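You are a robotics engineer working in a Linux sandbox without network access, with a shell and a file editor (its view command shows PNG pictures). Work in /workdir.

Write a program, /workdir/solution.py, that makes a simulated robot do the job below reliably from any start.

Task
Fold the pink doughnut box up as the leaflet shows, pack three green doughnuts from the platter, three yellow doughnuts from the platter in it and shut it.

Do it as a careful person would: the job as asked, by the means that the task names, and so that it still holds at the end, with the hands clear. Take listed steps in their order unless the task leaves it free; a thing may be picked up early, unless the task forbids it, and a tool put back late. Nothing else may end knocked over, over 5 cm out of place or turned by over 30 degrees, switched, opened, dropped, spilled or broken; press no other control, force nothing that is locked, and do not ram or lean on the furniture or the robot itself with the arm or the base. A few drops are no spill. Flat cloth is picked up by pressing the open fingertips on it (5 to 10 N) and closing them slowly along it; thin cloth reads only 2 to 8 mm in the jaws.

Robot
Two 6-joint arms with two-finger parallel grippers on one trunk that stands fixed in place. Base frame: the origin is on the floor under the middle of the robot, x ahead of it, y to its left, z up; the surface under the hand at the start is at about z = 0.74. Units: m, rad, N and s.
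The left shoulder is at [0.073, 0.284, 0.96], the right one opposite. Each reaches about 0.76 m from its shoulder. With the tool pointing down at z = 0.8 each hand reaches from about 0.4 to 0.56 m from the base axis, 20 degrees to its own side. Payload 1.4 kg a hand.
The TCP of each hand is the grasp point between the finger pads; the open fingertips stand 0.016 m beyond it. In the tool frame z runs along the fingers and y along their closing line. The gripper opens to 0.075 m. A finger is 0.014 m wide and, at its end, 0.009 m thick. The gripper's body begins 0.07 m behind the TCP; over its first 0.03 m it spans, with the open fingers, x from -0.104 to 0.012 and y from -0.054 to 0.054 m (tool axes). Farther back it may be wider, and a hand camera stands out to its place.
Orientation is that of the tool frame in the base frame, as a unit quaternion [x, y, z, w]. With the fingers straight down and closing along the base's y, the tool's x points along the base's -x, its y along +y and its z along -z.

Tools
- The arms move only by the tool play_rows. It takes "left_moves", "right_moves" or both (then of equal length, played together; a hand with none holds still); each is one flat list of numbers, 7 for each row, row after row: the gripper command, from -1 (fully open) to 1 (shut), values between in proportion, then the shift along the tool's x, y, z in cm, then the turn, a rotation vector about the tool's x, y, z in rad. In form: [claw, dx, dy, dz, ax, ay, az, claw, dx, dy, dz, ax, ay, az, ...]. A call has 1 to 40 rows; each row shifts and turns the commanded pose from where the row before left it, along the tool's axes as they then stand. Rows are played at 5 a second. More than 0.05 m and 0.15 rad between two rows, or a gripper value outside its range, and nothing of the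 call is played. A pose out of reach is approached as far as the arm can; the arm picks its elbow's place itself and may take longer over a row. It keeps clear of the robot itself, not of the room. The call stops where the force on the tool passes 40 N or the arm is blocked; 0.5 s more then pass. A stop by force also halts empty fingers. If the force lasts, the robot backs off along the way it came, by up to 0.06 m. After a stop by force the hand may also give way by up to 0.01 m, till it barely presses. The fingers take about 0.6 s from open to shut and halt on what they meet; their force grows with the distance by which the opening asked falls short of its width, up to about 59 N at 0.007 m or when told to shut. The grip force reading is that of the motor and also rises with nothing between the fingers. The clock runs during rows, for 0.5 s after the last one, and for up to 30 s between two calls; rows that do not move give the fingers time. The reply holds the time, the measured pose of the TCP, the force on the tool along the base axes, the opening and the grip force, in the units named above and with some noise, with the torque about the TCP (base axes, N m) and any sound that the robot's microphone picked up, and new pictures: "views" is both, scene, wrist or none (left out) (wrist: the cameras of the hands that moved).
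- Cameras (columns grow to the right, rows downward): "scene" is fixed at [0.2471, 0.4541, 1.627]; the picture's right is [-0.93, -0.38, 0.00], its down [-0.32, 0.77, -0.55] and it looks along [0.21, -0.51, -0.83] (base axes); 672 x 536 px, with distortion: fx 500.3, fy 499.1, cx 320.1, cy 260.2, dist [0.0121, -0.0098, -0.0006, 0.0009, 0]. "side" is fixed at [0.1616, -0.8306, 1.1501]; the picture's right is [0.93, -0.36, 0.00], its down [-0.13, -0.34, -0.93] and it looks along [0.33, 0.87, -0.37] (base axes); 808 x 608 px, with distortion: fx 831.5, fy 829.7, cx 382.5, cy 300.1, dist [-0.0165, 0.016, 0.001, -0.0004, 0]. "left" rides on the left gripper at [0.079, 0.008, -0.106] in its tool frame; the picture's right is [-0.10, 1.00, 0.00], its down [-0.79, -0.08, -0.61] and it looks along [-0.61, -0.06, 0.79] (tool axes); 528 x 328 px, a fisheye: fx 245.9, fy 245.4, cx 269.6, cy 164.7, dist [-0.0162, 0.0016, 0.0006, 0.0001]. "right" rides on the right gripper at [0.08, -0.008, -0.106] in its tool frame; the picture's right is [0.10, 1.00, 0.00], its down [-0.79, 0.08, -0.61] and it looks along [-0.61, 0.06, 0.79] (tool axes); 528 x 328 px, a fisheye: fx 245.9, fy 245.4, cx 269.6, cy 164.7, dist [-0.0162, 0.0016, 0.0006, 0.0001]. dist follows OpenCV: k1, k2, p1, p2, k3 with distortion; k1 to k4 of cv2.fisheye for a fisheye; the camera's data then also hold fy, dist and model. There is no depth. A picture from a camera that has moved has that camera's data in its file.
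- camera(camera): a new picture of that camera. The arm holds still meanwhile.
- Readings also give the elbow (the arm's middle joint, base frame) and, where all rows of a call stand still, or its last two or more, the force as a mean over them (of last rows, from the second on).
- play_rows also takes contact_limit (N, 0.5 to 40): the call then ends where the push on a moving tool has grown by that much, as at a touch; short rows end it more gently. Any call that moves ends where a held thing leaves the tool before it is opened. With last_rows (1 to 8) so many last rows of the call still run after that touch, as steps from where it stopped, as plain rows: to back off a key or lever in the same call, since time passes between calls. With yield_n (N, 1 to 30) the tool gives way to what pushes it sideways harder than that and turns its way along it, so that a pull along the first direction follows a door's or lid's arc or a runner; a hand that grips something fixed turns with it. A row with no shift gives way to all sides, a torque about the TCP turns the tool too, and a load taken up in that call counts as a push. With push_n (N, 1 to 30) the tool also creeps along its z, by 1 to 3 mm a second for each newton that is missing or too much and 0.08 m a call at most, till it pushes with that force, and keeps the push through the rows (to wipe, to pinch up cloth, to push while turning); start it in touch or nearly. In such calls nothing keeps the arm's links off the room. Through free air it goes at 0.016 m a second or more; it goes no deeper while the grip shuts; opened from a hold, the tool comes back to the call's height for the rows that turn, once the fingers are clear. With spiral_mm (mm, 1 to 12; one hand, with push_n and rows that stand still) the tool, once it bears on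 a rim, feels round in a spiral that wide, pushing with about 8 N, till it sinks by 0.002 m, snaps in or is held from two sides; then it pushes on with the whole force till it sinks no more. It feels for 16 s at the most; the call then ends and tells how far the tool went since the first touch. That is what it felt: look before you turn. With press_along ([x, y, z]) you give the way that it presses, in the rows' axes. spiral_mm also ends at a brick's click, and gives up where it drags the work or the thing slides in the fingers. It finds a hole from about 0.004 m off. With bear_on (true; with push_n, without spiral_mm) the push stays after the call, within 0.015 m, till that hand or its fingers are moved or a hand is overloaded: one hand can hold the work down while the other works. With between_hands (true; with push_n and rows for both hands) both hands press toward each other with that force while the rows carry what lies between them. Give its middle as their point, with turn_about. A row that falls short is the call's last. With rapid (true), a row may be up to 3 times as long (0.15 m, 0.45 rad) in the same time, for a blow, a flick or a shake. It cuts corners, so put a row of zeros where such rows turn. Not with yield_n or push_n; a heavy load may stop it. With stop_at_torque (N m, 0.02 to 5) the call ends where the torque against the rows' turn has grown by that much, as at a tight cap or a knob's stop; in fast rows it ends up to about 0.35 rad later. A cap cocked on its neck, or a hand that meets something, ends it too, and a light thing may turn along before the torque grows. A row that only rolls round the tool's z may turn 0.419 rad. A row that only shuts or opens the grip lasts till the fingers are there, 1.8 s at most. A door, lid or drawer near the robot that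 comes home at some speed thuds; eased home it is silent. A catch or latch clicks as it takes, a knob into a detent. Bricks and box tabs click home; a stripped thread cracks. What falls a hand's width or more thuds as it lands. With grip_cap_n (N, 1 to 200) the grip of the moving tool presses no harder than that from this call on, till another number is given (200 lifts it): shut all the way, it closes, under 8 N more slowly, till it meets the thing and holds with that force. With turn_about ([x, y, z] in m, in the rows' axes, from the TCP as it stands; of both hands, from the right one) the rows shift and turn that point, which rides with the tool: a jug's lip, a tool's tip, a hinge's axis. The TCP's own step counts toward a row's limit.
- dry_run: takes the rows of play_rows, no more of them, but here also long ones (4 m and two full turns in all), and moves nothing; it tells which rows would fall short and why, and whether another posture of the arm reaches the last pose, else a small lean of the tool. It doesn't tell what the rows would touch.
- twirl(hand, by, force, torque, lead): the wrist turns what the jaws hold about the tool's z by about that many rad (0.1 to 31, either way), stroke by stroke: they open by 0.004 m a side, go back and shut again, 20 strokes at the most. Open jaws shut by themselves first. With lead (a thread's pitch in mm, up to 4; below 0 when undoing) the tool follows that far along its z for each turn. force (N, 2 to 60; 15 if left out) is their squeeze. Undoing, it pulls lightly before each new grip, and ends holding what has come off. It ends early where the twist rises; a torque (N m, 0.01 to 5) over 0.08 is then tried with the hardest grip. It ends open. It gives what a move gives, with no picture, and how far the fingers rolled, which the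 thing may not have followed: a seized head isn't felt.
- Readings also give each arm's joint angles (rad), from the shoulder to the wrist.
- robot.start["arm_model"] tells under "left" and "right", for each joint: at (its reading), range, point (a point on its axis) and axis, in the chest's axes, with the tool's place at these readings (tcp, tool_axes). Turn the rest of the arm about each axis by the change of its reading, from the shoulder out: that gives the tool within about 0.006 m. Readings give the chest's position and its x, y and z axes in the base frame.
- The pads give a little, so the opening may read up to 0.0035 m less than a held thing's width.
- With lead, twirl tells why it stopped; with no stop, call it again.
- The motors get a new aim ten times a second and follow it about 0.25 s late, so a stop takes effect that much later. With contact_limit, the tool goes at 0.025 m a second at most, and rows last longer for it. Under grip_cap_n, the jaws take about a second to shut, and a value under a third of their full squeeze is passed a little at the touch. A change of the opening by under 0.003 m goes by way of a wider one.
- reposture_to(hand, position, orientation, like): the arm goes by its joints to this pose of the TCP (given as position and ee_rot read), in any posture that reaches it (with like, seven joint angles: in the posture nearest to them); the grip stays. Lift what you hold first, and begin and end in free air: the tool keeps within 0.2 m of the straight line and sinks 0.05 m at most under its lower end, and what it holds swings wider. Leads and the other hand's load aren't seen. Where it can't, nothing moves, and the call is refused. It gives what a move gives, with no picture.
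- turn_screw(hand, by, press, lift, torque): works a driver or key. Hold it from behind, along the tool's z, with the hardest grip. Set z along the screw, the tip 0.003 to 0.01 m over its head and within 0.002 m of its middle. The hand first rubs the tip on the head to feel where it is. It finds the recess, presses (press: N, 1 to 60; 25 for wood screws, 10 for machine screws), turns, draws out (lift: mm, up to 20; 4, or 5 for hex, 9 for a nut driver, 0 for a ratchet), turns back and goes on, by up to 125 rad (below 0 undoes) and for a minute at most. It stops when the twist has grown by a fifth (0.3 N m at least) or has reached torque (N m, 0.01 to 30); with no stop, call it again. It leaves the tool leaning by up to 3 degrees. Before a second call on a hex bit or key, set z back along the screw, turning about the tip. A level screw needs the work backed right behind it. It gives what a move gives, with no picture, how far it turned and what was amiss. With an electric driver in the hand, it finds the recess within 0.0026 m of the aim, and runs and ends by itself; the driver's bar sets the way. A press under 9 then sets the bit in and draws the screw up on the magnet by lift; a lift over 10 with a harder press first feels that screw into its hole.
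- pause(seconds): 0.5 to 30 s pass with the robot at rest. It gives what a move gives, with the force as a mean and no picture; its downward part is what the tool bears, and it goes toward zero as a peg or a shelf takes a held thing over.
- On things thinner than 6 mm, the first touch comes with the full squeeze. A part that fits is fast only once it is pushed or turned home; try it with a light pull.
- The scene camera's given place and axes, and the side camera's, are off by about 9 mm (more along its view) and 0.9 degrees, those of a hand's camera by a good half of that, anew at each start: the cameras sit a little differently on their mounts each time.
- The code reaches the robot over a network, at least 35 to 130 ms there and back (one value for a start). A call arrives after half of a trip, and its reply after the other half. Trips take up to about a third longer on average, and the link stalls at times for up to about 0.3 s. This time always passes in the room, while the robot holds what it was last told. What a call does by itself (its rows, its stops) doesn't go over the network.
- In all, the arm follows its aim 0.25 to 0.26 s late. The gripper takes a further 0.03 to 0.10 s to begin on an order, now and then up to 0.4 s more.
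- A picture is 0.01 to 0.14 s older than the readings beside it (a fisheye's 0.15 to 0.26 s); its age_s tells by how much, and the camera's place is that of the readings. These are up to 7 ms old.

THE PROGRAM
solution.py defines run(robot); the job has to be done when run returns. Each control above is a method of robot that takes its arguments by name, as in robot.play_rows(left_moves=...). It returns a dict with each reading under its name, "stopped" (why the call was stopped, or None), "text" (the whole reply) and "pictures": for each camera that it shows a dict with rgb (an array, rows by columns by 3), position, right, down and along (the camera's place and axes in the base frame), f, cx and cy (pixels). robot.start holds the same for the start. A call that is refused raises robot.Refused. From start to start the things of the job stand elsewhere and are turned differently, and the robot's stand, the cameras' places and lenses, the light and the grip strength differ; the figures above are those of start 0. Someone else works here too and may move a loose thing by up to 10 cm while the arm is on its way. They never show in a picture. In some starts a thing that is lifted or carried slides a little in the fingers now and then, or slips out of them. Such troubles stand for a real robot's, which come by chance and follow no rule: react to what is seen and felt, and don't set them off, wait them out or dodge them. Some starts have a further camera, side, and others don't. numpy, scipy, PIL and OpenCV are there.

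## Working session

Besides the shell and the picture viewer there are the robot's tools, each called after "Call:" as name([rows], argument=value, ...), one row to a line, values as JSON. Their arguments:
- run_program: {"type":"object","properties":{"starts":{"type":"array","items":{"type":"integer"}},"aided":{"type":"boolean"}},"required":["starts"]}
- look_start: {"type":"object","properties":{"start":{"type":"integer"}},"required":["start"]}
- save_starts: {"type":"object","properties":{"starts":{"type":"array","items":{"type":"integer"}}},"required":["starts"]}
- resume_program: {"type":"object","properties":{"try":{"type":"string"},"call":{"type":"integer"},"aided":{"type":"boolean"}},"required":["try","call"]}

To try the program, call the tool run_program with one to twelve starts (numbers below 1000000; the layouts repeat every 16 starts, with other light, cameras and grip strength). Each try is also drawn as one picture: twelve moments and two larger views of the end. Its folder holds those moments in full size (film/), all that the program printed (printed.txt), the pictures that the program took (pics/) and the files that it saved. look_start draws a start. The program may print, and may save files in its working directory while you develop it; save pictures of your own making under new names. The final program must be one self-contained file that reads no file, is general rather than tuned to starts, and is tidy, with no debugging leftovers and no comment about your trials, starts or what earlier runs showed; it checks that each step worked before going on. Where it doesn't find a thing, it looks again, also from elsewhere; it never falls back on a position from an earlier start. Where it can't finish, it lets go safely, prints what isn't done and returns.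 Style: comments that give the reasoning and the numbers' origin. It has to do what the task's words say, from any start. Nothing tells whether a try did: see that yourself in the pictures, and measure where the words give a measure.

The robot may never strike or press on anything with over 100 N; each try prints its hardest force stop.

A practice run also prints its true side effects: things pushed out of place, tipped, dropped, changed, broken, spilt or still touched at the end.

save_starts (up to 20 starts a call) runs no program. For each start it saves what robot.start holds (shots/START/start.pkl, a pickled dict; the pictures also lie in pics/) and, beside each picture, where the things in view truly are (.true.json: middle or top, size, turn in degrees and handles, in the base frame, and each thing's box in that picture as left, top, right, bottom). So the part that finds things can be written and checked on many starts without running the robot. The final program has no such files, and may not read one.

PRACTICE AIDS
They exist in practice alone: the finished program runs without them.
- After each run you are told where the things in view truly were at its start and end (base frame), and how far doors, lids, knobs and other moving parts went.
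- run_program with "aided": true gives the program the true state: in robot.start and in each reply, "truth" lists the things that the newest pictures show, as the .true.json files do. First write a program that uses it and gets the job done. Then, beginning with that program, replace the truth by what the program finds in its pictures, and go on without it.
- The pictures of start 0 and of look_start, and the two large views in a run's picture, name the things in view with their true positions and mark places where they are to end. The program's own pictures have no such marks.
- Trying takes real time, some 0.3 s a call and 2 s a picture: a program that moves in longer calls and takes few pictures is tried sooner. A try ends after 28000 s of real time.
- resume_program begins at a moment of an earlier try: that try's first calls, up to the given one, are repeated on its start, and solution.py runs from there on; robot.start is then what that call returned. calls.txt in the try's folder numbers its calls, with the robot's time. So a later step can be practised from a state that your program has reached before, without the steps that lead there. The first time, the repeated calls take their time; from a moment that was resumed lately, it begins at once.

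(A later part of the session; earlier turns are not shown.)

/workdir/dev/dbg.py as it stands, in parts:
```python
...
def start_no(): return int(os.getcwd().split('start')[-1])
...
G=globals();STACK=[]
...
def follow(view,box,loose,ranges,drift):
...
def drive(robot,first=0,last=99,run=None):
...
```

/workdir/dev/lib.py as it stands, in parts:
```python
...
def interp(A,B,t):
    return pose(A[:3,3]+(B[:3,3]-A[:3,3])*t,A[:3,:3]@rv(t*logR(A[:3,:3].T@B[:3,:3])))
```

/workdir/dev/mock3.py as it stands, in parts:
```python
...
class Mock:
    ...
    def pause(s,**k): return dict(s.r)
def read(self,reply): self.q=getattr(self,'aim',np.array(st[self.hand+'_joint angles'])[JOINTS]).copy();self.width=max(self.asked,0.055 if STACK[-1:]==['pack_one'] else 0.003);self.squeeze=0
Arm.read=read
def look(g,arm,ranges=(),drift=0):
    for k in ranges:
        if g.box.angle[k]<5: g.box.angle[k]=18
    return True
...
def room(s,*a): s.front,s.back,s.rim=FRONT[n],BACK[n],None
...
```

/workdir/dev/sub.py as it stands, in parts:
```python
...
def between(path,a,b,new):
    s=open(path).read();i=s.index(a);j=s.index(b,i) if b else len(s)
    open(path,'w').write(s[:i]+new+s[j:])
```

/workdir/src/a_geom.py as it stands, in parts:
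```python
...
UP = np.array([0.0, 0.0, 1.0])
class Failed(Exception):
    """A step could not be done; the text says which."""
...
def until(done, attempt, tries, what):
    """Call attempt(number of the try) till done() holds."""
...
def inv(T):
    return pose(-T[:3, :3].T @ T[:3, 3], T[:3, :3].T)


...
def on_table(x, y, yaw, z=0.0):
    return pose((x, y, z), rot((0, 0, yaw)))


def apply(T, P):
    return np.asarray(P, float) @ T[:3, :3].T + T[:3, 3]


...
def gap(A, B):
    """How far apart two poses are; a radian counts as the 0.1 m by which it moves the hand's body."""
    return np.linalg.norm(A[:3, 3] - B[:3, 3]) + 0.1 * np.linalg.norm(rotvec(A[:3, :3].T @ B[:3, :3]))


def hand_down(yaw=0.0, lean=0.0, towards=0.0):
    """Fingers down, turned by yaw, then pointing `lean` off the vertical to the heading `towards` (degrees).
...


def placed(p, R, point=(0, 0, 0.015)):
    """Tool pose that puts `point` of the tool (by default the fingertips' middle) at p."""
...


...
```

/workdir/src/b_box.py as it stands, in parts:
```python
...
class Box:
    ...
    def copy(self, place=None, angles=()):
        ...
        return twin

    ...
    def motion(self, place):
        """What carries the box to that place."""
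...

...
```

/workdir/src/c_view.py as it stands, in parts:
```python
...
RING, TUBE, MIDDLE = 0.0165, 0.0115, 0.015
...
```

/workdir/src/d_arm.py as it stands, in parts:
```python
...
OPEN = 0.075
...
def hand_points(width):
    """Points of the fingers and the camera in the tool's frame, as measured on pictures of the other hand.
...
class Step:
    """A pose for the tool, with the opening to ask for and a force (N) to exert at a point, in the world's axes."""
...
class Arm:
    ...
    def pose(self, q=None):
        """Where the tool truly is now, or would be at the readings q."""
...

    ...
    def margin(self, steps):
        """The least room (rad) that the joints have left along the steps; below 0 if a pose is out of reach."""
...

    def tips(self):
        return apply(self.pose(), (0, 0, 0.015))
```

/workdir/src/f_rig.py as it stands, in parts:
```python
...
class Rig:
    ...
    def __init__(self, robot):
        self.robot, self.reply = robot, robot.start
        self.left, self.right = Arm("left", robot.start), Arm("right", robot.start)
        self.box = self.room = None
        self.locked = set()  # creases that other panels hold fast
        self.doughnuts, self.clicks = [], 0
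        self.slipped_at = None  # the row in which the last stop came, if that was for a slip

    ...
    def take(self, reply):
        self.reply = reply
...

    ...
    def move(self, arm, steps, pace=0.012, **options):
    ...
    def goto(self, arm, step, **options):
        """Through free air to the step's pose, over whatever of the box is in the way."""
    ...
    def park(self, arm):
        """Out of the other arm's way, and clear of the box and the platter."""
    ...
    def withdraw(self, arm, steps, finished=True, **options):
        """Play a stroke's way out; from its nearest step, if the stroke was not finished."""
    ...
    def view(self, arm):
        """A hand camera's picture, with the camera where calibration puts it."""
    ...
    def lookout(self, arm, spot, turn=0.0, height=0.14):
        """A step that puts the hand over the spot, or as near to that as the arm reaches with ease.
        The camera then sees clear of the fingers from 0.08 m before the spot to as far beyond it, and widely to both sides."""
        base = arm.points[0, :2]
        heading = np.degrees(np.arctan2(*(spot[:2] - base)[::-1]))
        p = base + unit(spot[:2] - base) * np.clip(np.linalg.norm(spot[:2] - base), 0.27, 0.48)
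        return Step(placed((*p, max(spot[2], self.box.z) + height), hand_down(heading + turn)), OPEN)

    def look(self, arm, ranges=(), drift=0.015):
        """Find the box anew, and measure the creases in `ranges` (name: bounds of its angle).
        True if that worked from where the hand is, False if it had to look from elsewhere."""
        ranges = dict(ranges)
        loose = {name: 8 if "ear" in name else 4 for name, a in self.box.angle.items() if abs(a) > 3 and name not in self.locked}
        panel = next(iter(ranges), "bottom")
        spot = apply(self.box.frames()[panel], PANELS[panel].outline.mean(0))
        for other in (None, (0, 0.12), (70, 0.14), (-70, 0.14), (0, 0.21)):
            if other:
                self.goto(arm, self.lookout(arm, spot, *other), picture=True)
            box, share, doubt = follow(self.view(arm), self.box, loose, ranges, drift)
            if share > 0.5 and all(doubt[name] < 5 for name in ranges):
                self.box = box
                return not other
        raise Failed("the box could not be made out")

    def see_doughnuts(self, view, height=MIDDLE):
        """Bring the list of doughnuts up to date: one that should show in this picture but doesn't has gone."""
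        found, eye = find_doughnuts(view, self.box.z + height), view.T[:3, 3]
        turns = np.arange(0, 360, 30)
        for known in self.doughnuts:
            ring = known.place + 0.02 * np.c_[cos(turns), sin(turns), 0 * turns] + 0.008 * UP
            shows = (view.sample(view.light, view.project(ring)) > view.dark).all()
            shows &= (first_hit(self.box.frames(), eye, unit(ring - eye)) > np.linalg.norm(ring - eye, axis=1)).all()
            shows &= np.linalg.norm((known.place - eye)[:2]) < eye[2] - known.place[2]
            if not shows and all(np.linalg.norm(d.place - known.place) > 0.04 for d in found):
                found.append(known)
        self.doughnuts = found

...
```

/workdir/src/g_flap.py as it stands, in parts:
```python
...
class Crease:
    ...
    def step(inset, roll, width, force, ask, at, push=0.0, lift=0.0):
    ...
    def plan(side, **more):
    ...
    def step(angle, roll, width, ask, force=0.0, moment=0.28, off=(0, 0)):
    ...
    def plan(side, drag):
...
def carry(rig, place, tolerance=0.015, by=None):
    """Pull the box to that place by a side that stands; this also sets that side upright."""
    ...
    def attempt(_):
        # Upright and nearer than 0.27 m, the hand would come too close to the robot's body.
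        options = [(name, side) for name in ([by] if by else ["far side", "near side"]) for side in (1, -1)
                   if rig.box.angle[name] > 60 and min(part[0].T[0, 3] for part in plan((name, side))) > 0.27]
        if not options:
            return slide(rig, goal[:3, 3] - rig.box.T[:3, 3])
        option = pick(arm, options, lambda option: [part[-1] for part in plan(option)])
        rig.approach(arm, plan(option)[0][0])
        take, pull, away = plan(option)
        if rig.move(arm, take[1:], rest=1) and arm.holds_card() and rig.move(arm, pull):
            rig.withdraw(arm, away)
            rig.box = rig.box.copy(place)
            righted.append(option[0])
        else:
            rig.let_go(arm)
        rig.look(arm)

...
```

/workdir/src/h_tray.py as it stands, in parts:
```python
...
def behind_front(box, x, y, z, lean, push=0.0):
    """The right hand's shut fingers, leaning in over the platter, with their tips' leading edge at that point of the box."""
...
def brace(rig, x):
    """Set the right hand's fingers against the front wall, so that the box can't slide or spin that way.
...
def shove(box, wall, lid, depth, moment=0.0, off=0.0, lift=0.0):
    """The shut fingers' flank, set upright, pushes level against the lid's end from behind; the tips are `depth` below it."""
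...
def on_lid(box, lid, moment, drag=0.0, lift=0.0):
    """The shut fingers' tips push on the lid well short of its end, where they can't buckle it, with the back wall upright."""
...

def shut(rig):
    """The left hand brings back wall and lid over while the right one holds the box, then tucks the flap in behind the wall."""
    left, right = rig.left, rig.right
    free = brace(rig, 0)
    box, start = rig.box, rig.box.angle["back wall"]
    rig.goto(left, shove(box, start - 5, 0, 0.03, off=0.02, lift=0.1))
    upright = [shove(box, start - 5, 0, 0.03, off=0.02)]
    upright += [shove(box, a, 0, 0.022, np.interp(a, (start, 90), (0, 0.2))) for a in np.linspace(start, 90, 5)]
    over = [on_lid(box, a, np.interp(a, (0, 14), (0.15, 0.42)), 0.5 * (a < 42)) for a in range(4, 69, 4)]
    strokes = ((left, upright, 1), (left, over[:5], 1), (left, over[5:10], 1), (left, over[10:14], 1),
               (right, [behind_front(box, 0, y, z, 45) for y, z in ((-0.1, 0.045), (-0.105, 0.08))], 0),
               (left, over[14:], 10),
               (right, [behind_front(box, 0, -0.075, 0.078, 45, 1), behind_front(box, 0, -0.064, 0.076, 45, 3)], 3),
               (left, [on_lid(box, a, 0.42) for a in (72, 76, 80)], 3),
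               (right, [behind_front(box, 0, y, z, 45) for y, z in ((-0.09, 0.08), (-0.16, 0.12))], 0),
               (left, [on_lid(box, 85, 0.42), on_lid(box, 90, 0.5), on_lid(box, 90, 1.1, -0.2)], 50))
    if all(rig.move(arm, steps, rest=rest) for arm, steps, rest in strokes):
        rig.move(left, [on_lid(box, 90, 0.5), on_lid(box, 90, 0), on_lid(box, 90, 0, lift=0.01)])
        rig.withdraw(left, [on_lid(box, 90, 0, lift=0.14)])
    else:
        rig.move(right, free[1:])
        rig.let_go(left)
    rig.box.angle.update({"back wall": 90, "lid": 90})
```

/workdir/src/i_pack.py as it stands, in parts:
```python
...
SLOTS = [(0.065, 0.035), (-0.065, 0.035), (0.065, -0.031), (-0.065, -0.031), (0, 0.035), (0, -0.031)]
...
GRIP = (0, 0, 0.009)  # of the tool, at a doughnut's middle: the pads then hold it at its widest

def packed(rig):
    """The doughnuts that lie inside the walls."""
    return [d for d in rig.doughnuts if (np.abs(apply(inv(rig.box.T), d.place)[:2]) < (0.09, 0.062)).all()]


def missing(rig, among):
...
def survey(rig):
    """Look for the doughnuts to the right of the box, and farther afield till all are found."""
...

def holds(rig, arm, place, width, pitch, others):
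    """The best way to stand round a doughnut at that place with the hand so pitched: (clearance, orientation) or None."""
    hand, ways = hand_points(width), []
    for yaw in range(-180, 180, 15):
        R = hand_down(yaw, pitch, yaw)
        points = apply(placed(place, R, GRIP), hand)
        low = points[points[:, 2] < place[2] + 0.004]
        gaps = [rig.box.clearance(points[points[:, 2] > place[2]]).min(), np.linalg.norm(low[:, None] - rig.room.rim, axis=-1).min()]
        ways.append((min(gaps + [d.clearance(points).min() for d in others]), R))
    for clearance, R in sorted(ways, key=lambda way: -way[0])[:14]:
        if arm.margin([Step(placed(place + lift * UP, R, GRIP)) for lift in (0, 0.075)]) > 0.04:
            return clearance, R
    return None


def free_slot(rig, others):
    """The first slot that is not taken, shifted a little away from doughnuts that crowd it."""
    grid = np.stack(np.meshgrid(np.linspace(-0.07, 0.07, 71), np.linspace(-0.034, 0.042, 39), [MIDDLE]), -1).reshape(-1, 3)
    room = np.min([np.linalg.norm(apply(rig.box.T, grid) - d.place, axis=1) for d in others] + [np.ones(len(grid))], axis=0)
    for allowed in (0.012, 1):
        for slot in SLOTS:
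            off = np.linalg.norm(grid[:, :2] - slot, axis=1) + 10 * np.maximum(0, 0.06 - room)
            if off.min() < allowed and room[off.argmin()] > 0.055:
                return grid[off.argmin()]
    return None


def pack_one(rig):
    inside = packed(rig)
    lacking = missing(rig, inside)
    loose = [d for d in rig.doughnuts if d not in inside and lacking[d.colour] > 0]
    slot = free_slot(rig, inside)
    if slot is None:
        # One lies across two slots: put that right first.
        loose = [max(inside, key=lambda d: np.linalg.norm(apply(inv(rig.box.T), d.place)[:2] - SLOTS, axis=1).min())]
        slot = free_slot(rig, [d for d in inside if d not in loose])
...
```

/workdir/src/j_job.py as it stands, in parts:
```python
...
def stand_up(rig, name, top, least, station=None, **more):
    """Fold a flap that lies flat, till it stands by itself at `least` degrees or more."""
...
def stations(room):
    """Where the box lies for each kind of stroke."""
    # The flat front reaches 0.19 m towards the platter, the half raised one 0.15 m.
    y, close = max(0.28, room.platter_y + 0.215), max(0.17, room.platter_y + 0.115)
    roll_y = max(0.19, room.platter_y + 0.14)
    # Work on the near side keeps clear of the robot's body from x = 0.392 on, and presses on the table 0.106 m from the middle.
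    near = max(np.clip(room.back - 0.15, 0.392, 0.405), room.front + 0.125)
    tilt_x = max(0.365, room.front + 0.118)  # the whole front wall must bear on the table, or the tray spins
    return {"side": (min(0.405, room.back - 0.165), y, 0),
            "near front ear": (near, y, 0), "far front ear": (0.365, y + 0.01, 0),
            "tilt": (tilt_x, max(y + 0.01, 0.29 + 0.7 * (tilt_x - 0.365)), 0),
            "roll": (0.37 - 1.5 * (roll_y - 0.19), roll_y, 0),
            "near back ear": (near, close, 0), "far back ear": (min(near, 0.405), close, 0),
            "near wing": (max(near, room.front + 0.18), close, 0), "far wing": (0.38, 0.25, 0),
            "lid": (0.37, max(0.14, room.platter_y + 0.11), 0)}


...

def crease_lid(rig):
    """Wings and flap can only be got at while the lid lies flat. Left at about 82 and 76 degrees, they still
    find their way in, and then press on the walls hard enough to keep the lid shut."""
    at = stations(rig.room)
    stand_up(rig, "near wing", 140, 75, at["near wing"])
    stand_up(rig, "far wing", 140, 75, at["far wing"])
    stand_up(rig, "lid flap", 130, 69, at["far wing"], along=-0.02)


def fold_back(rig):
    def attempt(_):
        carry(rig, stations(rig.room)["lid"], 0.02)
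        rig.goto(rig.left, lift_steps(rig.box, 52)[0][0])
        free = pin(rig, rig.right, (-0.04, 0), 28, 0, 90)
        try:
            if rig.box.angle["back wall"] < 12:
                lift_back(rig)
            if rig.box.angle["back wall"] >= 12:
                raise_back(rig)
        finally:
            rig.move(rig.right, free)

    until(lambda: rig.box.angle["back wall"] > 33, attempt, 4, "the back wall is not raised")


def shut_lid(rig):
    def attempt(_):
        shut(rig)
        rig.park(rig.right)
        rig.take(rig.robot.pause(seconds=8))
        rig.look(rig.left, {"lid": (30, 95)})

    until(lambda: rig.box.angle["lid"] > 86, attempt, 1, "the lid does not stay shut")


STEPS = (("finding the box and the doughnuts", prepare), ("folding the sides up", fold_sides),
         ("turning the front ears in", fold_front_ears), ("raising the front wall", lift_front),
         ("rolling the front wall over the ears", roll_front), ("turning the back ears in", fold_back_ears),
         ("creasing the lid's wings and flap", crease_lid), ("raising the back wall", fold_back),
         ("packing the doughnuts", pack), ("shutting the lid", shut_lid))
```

View /workdir/view/a.png

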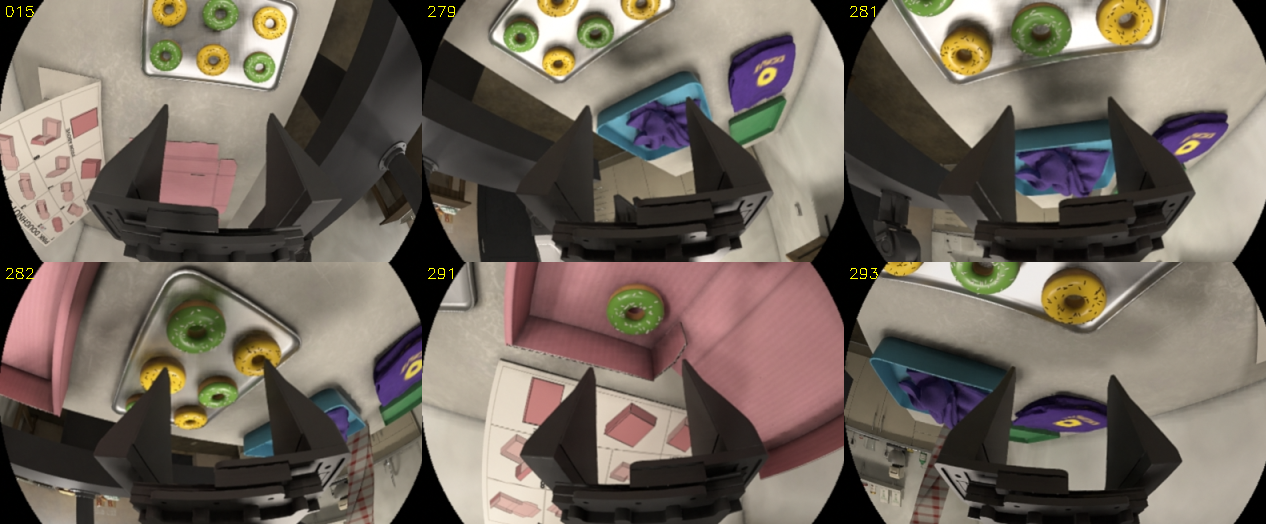

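```bash
cd /workdir && cat > /tmp/e.py <<'E'
import sys
sys.path.insert(0,'dev'); from sub import *
# --- looking
sub('src/f_rig.py','''        return Step(placed((*p, max(spot[2], self.box.z) + height), hand_down(heading + turn)), OPEN)''',
'''        width = arm.asked if arm.holds_doughnut() else OPEN
        return Step(placed((*p, max(spot[2], self.box.z) + height), hand_down(heading + turn)), width)''')
sub('src/d_arm.py','''    def tips(self):''','''    def holds_doughnut(self):
        return self.asked == 0 and self.width > 0.04

    def tips(self):''')
sub('src/f_rig.py','''    def look(self, arm, ranges=(), drift=0.015):
        """Find the box anew, and measure the creases in `ranges` (name: bounds of its angle).
        True if that worked from where the hand is, False if it had to look from elsewhere."""''','''    def look(self, arm, ranges=(), drift=0.015, instead=None):
        """Find the box anew, and measure the creases in `ranges` (name: bounds of its angle); `instead` holds angles
        that it may have sprung to. True if that worked from where the hand is, False if it had to look from elsewhere."""''')
sub('src/f_rig.py','''            box, share, doubt = follow(self.view(arm), self.box, loose, ranges, drift)
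''','''            view = self.view(arm)
            box, share, doubt = follow(view, self.box, loose, ranges, drift)
            if instead and share < 0.7:
                sprung = follow(view, self.box.copy(angles=instead), {**loose, **dict.fromkeys(instead, 12)}, ranges, drift)
                box, share, doubt = max((box, share, doubt), sprung, key=lambda found: found[1])
''')
# --- shutting
between('src/h_tray.py','def shut(rig):','@@END@@','') if False else None
s=open('src/h_tray.py').read();s=s[:s.index('def shut(rig):')]
s+='''def shut(rig):
    """The left hand brings back wall and lid over while the right one holds the box, then tucks the flap in behind the wall."""
    left, right = rig.left, rig.right
    free = brace(rig, 0)
    box, wall = rig.box, rig.box.angle["back wall"]
    if wall < 75:
        lid = 0 if box.angle["lid"] < 12 else min(box.angle["lid"], 25)
        begin = [shove(box, wall - 5, lid, 0.03, off=0.02, lift=lift) for lift in (0.1, 0)]
        begin += [shove(box, a, lid, 0.022, np.interp(a, (wall, 90), (0, 0.2))) for a in np.linspace(wall, 90, 5)]
    else:
        lid = min(box.angle["lid"], 60) - 8
        begin = [on_lid(box, lid, 0, lift=lift) for lift in (0.1, 0)]

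    def over(first, last):
        return [on_lid(box, a, np.interp(a, (0, 14), (0.15, 0.42)), 0.5 * (a < 42)) for a in range(first, last + 1, 4) if a > lid]

    def play(arm, steps, rest):
        # A wing or the flap that has landed on a wall keeps the hand back by more than its usual centimetre.
        return not steps or rig.move(arm, steps, rest=rest) and np.linalg.norm(arm.pose()[:3, 3] - steps[-1].T[:3, 3]) < 0.022

    strokes = ((left, begin[1:], 1), (left, over(4, 20), 1), (left, over(24, 40), 1), (left, over(44, 56), 1),
               (right, [behind_front(box, 0, y, z, 45) for y, z in ((-0.1, 0.045), (-0.105, 0.08))], 0),
               (left, over(60, 68), 10),
               (right, [behind_front(box, 0, -0.075, 0.078, 45, 1), behind_front(box, 0, -0.064, 0.076, 45, 3)], 3),
               (left, [on_lid(box, a, 0.42) for a in (72, 76, 80)], 3),
               (right, [behind_front(box, 0, y, z, 45) for y, z in ((-0.09, 0.08), (-0.16, 0.12))], 0),
               (left, [on_lid(box, 85, 0.42), on_lid(box, 90, 0.5), on_lid(box, 90, 1.1, -0.2)], 50))
    if rig.goto(left, begin[0]) and all(play(*stroke) for stroke in strokes):
        rig.move(left, [on_lid(box, 90, 0.5), on_lid(box, 90, 0), on_lid(box, 90, 0, lift=0.01)])
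        rig.withdraw(left, [on_lid(box, 90, 0, lift=0.14)])
    else:
        rig.move(right, free[1:])
        back = [Step(step.T) for step in (begin + over(4, 88))[::-1]]
        rig.withdraw(left, back, finished=False)
    rig.box.angle.update({"back wall": 90, "lid": 90})
'''
open('src/h_tray.py','w').write(s)
between('src/j_job.py','def shut_lid(rig)','STEPS = (','''def shut_lid(rig):
    def attempt(_):
        if rig.box.angle["back wall"] < 60:
            carry(rig, stations(rig.room)["lid"], 0.04)
        shut(rig)
        rig.park(rig.right)
        # Give the lid time to spring open, if it is going to.
        rig.take(rig.robot.pause(seconds=8))
        rig.look(rig.left, {"lid": (10, 95)}, instead={"back wall": 45, "lid": 20})

    until(lambda: rig.box.angle["back wall"] > 80 and rig.box.angle["lid"] > 86, attempt, 4, "the lid does not stay shut")


''')
sub('src/j_job.py','''"far front ear": (0.365, y + 0.01, 0),
            "tilt": (tilt_x, max(y + 0.01, 0.29 + 0.7 * (tilt_x - 0.365)), 0),''','''"far front ear": tilt, "tilt": tilt,''')
sub('src/j_job.py','''    tilt_x = max(0.365, room.front + 0.118)  # the whole front wall must bear on the table, or the tray spins
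''','''    # The whole front wall must bear on the table while it is rocked on, or the tray spins.
    outwards = max(0, room.front + 0.118 - 0.365)
    tilt = (0.365 + outwards, max(y + 0.01, 0.29 + 0.7 * outwards), 0)
''')
between('src/j_job.py','def crease_lid(rig)','def fold_back(rig)','''WING, FLAP = 145, 128


def crease_lid(rig):
    """Wings and flap can only be got at while the lid lies flat. Left at about 85 and 75 degrees, they still
    find their way in (a wing at 82 may land on its wall), and then press on the walls hard enough to keep the lid shut."""
    at = stations(rig.room)
    stand_up(rig, "near wing", WING, 82, at["near wing"])
    stand_up(rig, "far wing", WING, 82, at["far wing"])
    stand_up(rig, "lid flap", FLAP, 68, at["far wing"], along=-0.02)


''')
# --- packing
between('src/i_pack.py','def holds(rig','def free_slot','''def holds(rig, arm, place, width, pitch, others):
    """The best way to stand round a doughnut at that place with the hand so pitched: (clearance, orientation) or None."""
    hand, ways = hand_points(width), []
    for yaw in range(-180, 180, 15):
        T = placed(place, hand_down(yaw, pitch, yaw), GRIP)
        # The robot keeps the wrist, 0.16 m behind the fingers, 0.225 m or more before its body's axis.
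        if apply(T, (0, 0, -0.16))[0] > 0.225 and all(gap(T, other) > 0.05 for other in rig.failed_grips):
            points = apply(T, hand)
            low = points[points[:, 2] < place[2] + 0.004]
            gaps = [rig.box.clearance(points[points[:, 2] > place[2]]).min(), np.linalg.norm(low[:, None] - rig.room.rim, axis=-1).min()]
            ways.append((min(gaps + [d.clearance(points).min() for d in others]), T[:3, :3]))
    for clearance, R in sorted(ways, key=lambda way: -way[0])[:14]:
        if arm.margin([over_doughnut(place, R, lift) for lift in (0, 0.075)]) > 0.04:
            return clearance, R
    return None


''')
sub('src/i_pack.py','def packed(rig):','''def over_doughnut(place, R, lift, width=None):
    return Step(placed(place + lift * UP, R, GRIP), width)


def packed(rig):''')
s=open('src/i_pack.py').read();s=s[:s.index('def pack_one(rig)')]
s+='''def plan_move(rig):
    """Which arm takes which doughnut to which slot, with what pitch and orientation of the hand at its place."""
    inside = packed(rig)
    lacking = missing(rig, inside)
    loose = [d for d in rig.doughnuts if d not in inside and lacking[d.colour] > 0]
    slot = free_slot(rig, inside)
    if slot is None:
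        # One lies across two slots: put that right first.
        loose = [max(inside, key=lambda d: np.linalg.norm(apply(inv(rig.box.T), d.place)[:2] - SLOTS, axis=1).min())]
        slot = free_slot(rig, [d for d in inside if d not in loose])
    # The hand must lean alike at both ends, or the doughnut would be set down askew.
    plans = []
    for arm in (rig.right, rig.left):
        for pitch in (0, 10, 20, 30):
            there = holds(rig, arm, apply(rig.box.T, slot), 0.064, pitch, [d for d in inside if d not in loose])
            for d in sorted(loose, key=lambda d: -np.linalg.norm(d.place - arm.points[0])) if there else ():
                here = holds(rig, arm, d.place, 0.07, pitch, [other for other in rig.doughnuts if other is not d])
                if here:
                    plans.append((min(here[0], there[0], 0.004) - pitch * 1e-5, arm, d, slot, pitch, here[1]))
                    if here[0] > 0.002:
                        break
        # The left arm is calibrated less well over the platter, so it only stands in.
        if plans and max(plan[0] for plan in plans) > -0.008:
            break
    if not plans:
        raise Failed("a doughnut is out of reach")
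    return max(plans, key=lambda plan: plan[0])[1:]


def pick_up(rig, arm, doughnut, R):
    """Returns the place it was taken from, or None."""
    rig.goto(arm, over_doughnut(doughnut.place, R, 0.075, 0.07), picture=True)
    rig.see_doughnuts(rig.view(arm))
    near = [d for d in rig.doughnuts if d.colour == doughnut.colour and np.linalg.norm(d.place - doughnut.place) < 0.015]
    if not near:
        raise Again
    place = near[0].place
    done = rig.move(arm, [over_doughnut(place, R, 0.03)], pace=0.02) and rig.move(arm, [over_doughnut(place, R, 0)], pace=0.008, rest=1)
    # 6 N hold it without denting it.
    if done and rig.move(arm, [over_doughnut(place, R, 0, 0)], rest=6, grip_cap_n=6) and arm.holds_doughnut():
        rig.doughnuts.remove(near[0])
        rig.move(arm, [over_doughnut(place, R, 0.075)], pace=0.02)
        return place
    rig.failed_grips.append(over_doughnut(place, R, 0).T)
    return None


def over_slot(rig, arm, slot, pitch):
    """Carry the doughnut over its slot, wherever the box now is. Returns place and orientation, or None."""
    for _ in range(3):
        before, way = rig.box, holds(rig, arm, apply(rig.box.T, slot), 0.064, pitch, packed(rig))
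        if way is None or not arm.holds_doughnut():
            break
        if rig.goto(arm, over_doughnut(apply(before.T, slot), way[1], 0.075, 0), picture=True):
            if rig.look(arm) and gap(before.T, rig.box.T) < 0.025:
                return apply(rig.box.T, slot), way[1]
    return None


def pack_one(rig):
    arm, doughnut, slot, pitch, R = plan_move(rig)
    rig.park(rig.left if arm is rig.right else rig.right)
    origin = pick_up(rig, arm, doughnut, R)
    if origin is not None:
        goal = over_slot(rig, arm, slot, pitch)
        if goal is None and arm.holds_doughnut():
            goal = origin, R
            rig.goto(arm, over_doughnut(*goal, 0.075, 0))
        if arm.holds_doughnut() and rig.move(arm, [over_doughnut(*goal, 0.06), over_doughnut(*goal, 0.025)]):
            rig.move(arm, [over_doughnut(*goal, -0.001)], pace=0.006, rest=1)
    T = arm.pose()
    rig.move(arm, [Step(T, 0.064)], rest=3, grip_cap_n=200)
    rig.move(arm, [Step(pose((0, 0, max(0.0, rig.box.z + 0.1 - T[2, 3]))) @ T)], pace=0.015, picture=True)
    rig.see_doughnuts(rig.view(arm))


def pack(rig):
    def attempt(_):
        station = stations(rig.room)["lid"]
        if gap(rig.box.T, on_table(*station, rig.box.z)) > 0.05:
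            rig.park(rig.right)
            carry(rig, station, 0.02)
        survey(rig)
        if not done():
            pack_one(rig)

    def done():
        return max(missing(rig, packed(rig)).values()) <= 0

    until(done, attempt, 20, "not all doughnuts are in the box")
'''
open('src/i_pack.py','w').write(s)
sub('src/f_rig.py','self.doughnuts, self.clicks = [], 0','self.doughnuts, self.failed_grips, self.clicks = [], [], 0')
# doughnuts in the box ride along with it
sub('src/f_rig.py','''                self.box = box
                return not other''','''                self.shift_box(box)
                return not other''')
sub('src/f_rig.py','''    def see_doughnuts(self''','''    def shift_box(self, box):
        """What lies in the box has gone along with it."""
        for doughnut in packed(self):
            doughnut.place = apply(self.box.motion(box.place), doughnut.place)
        self.box = box

    def see_doughnuts(self''')
sub('src/g_flap.py','''            rig.box = rig.box.copy(place)
            righted''','''            rig.shift_box(rig.box.copy(place))
            righted''')
sub('src/f_rig.py','def see_doughnuts(self, view, height=MIDDLE):','def see_doughnuts(self, view):')
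sub('src/f_rig.py','self.box.z + height), view.T[:3, 3]','self.box.z + MIDDLE), view.T[:3, 3]')
E
python3 /tmp/e.py; cat > exp/x.py <<'E'
OVERRIDE=False;PEEK={'shut'}
def run(robot):
    G['WING']=(145,149)[start_no()//16%2]
    drive(robot)
E
sed -i 's/def look(g,arm,ranges=(),drift=0):/def look(g,arm,ranges=(),drift=0,instead=None):/' dev/mock3.py; ./build.sh exp/x.py; (python3 dev/mock3.py 13 & python3 dev/mock3.py 8; wait); for n in 13 8; do grep -E "MISS|FAILED|put|DONE 9" /tmp/mock_start$n/log.txt | cut -c1-220; done
```

```text
ALL DONE
ALL DONE
    put right [64,34,15] axes [433,250,-866] [-750,-433,-500]
    put right [-66,34,15] axes [330,88,-940] [-908,-243,-342]
    put right [64,-30,15] axes [242,242,-940] [-664,-664,-342]
    put right [-66,-30,15] axes [0,0,-1000] [-707,-707,0]
    put right [0,34,15] axes [500,0,-866] [-866,0,-500]
    put right [0,-30,15] axes [123,123,-985] [-696,-696,-174]
DONE 9 shut_lid call 242 t734 cpu50
    MISS ['raise_back'] 8
    put left [64,34,15] axes [433,250,-866] [-750,-433,-500]
    put right [-66,34,15] axes [433,250,-866] [-750,-433,-500]
    put right [64,-30,15] axes [129,483,-866] [-224,-837,-500]
    put right [-66,-30,15] axes [242,242,-940] [-664,-664,-342]
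    put left [0,34,15] axes [0,0,-1000] [-1000,0,0]
    put right [0,-30,15] axes [242,242,-940] [-664,-664,-342]
DONE 9 shut_lid call 245 t746 cpu59
```

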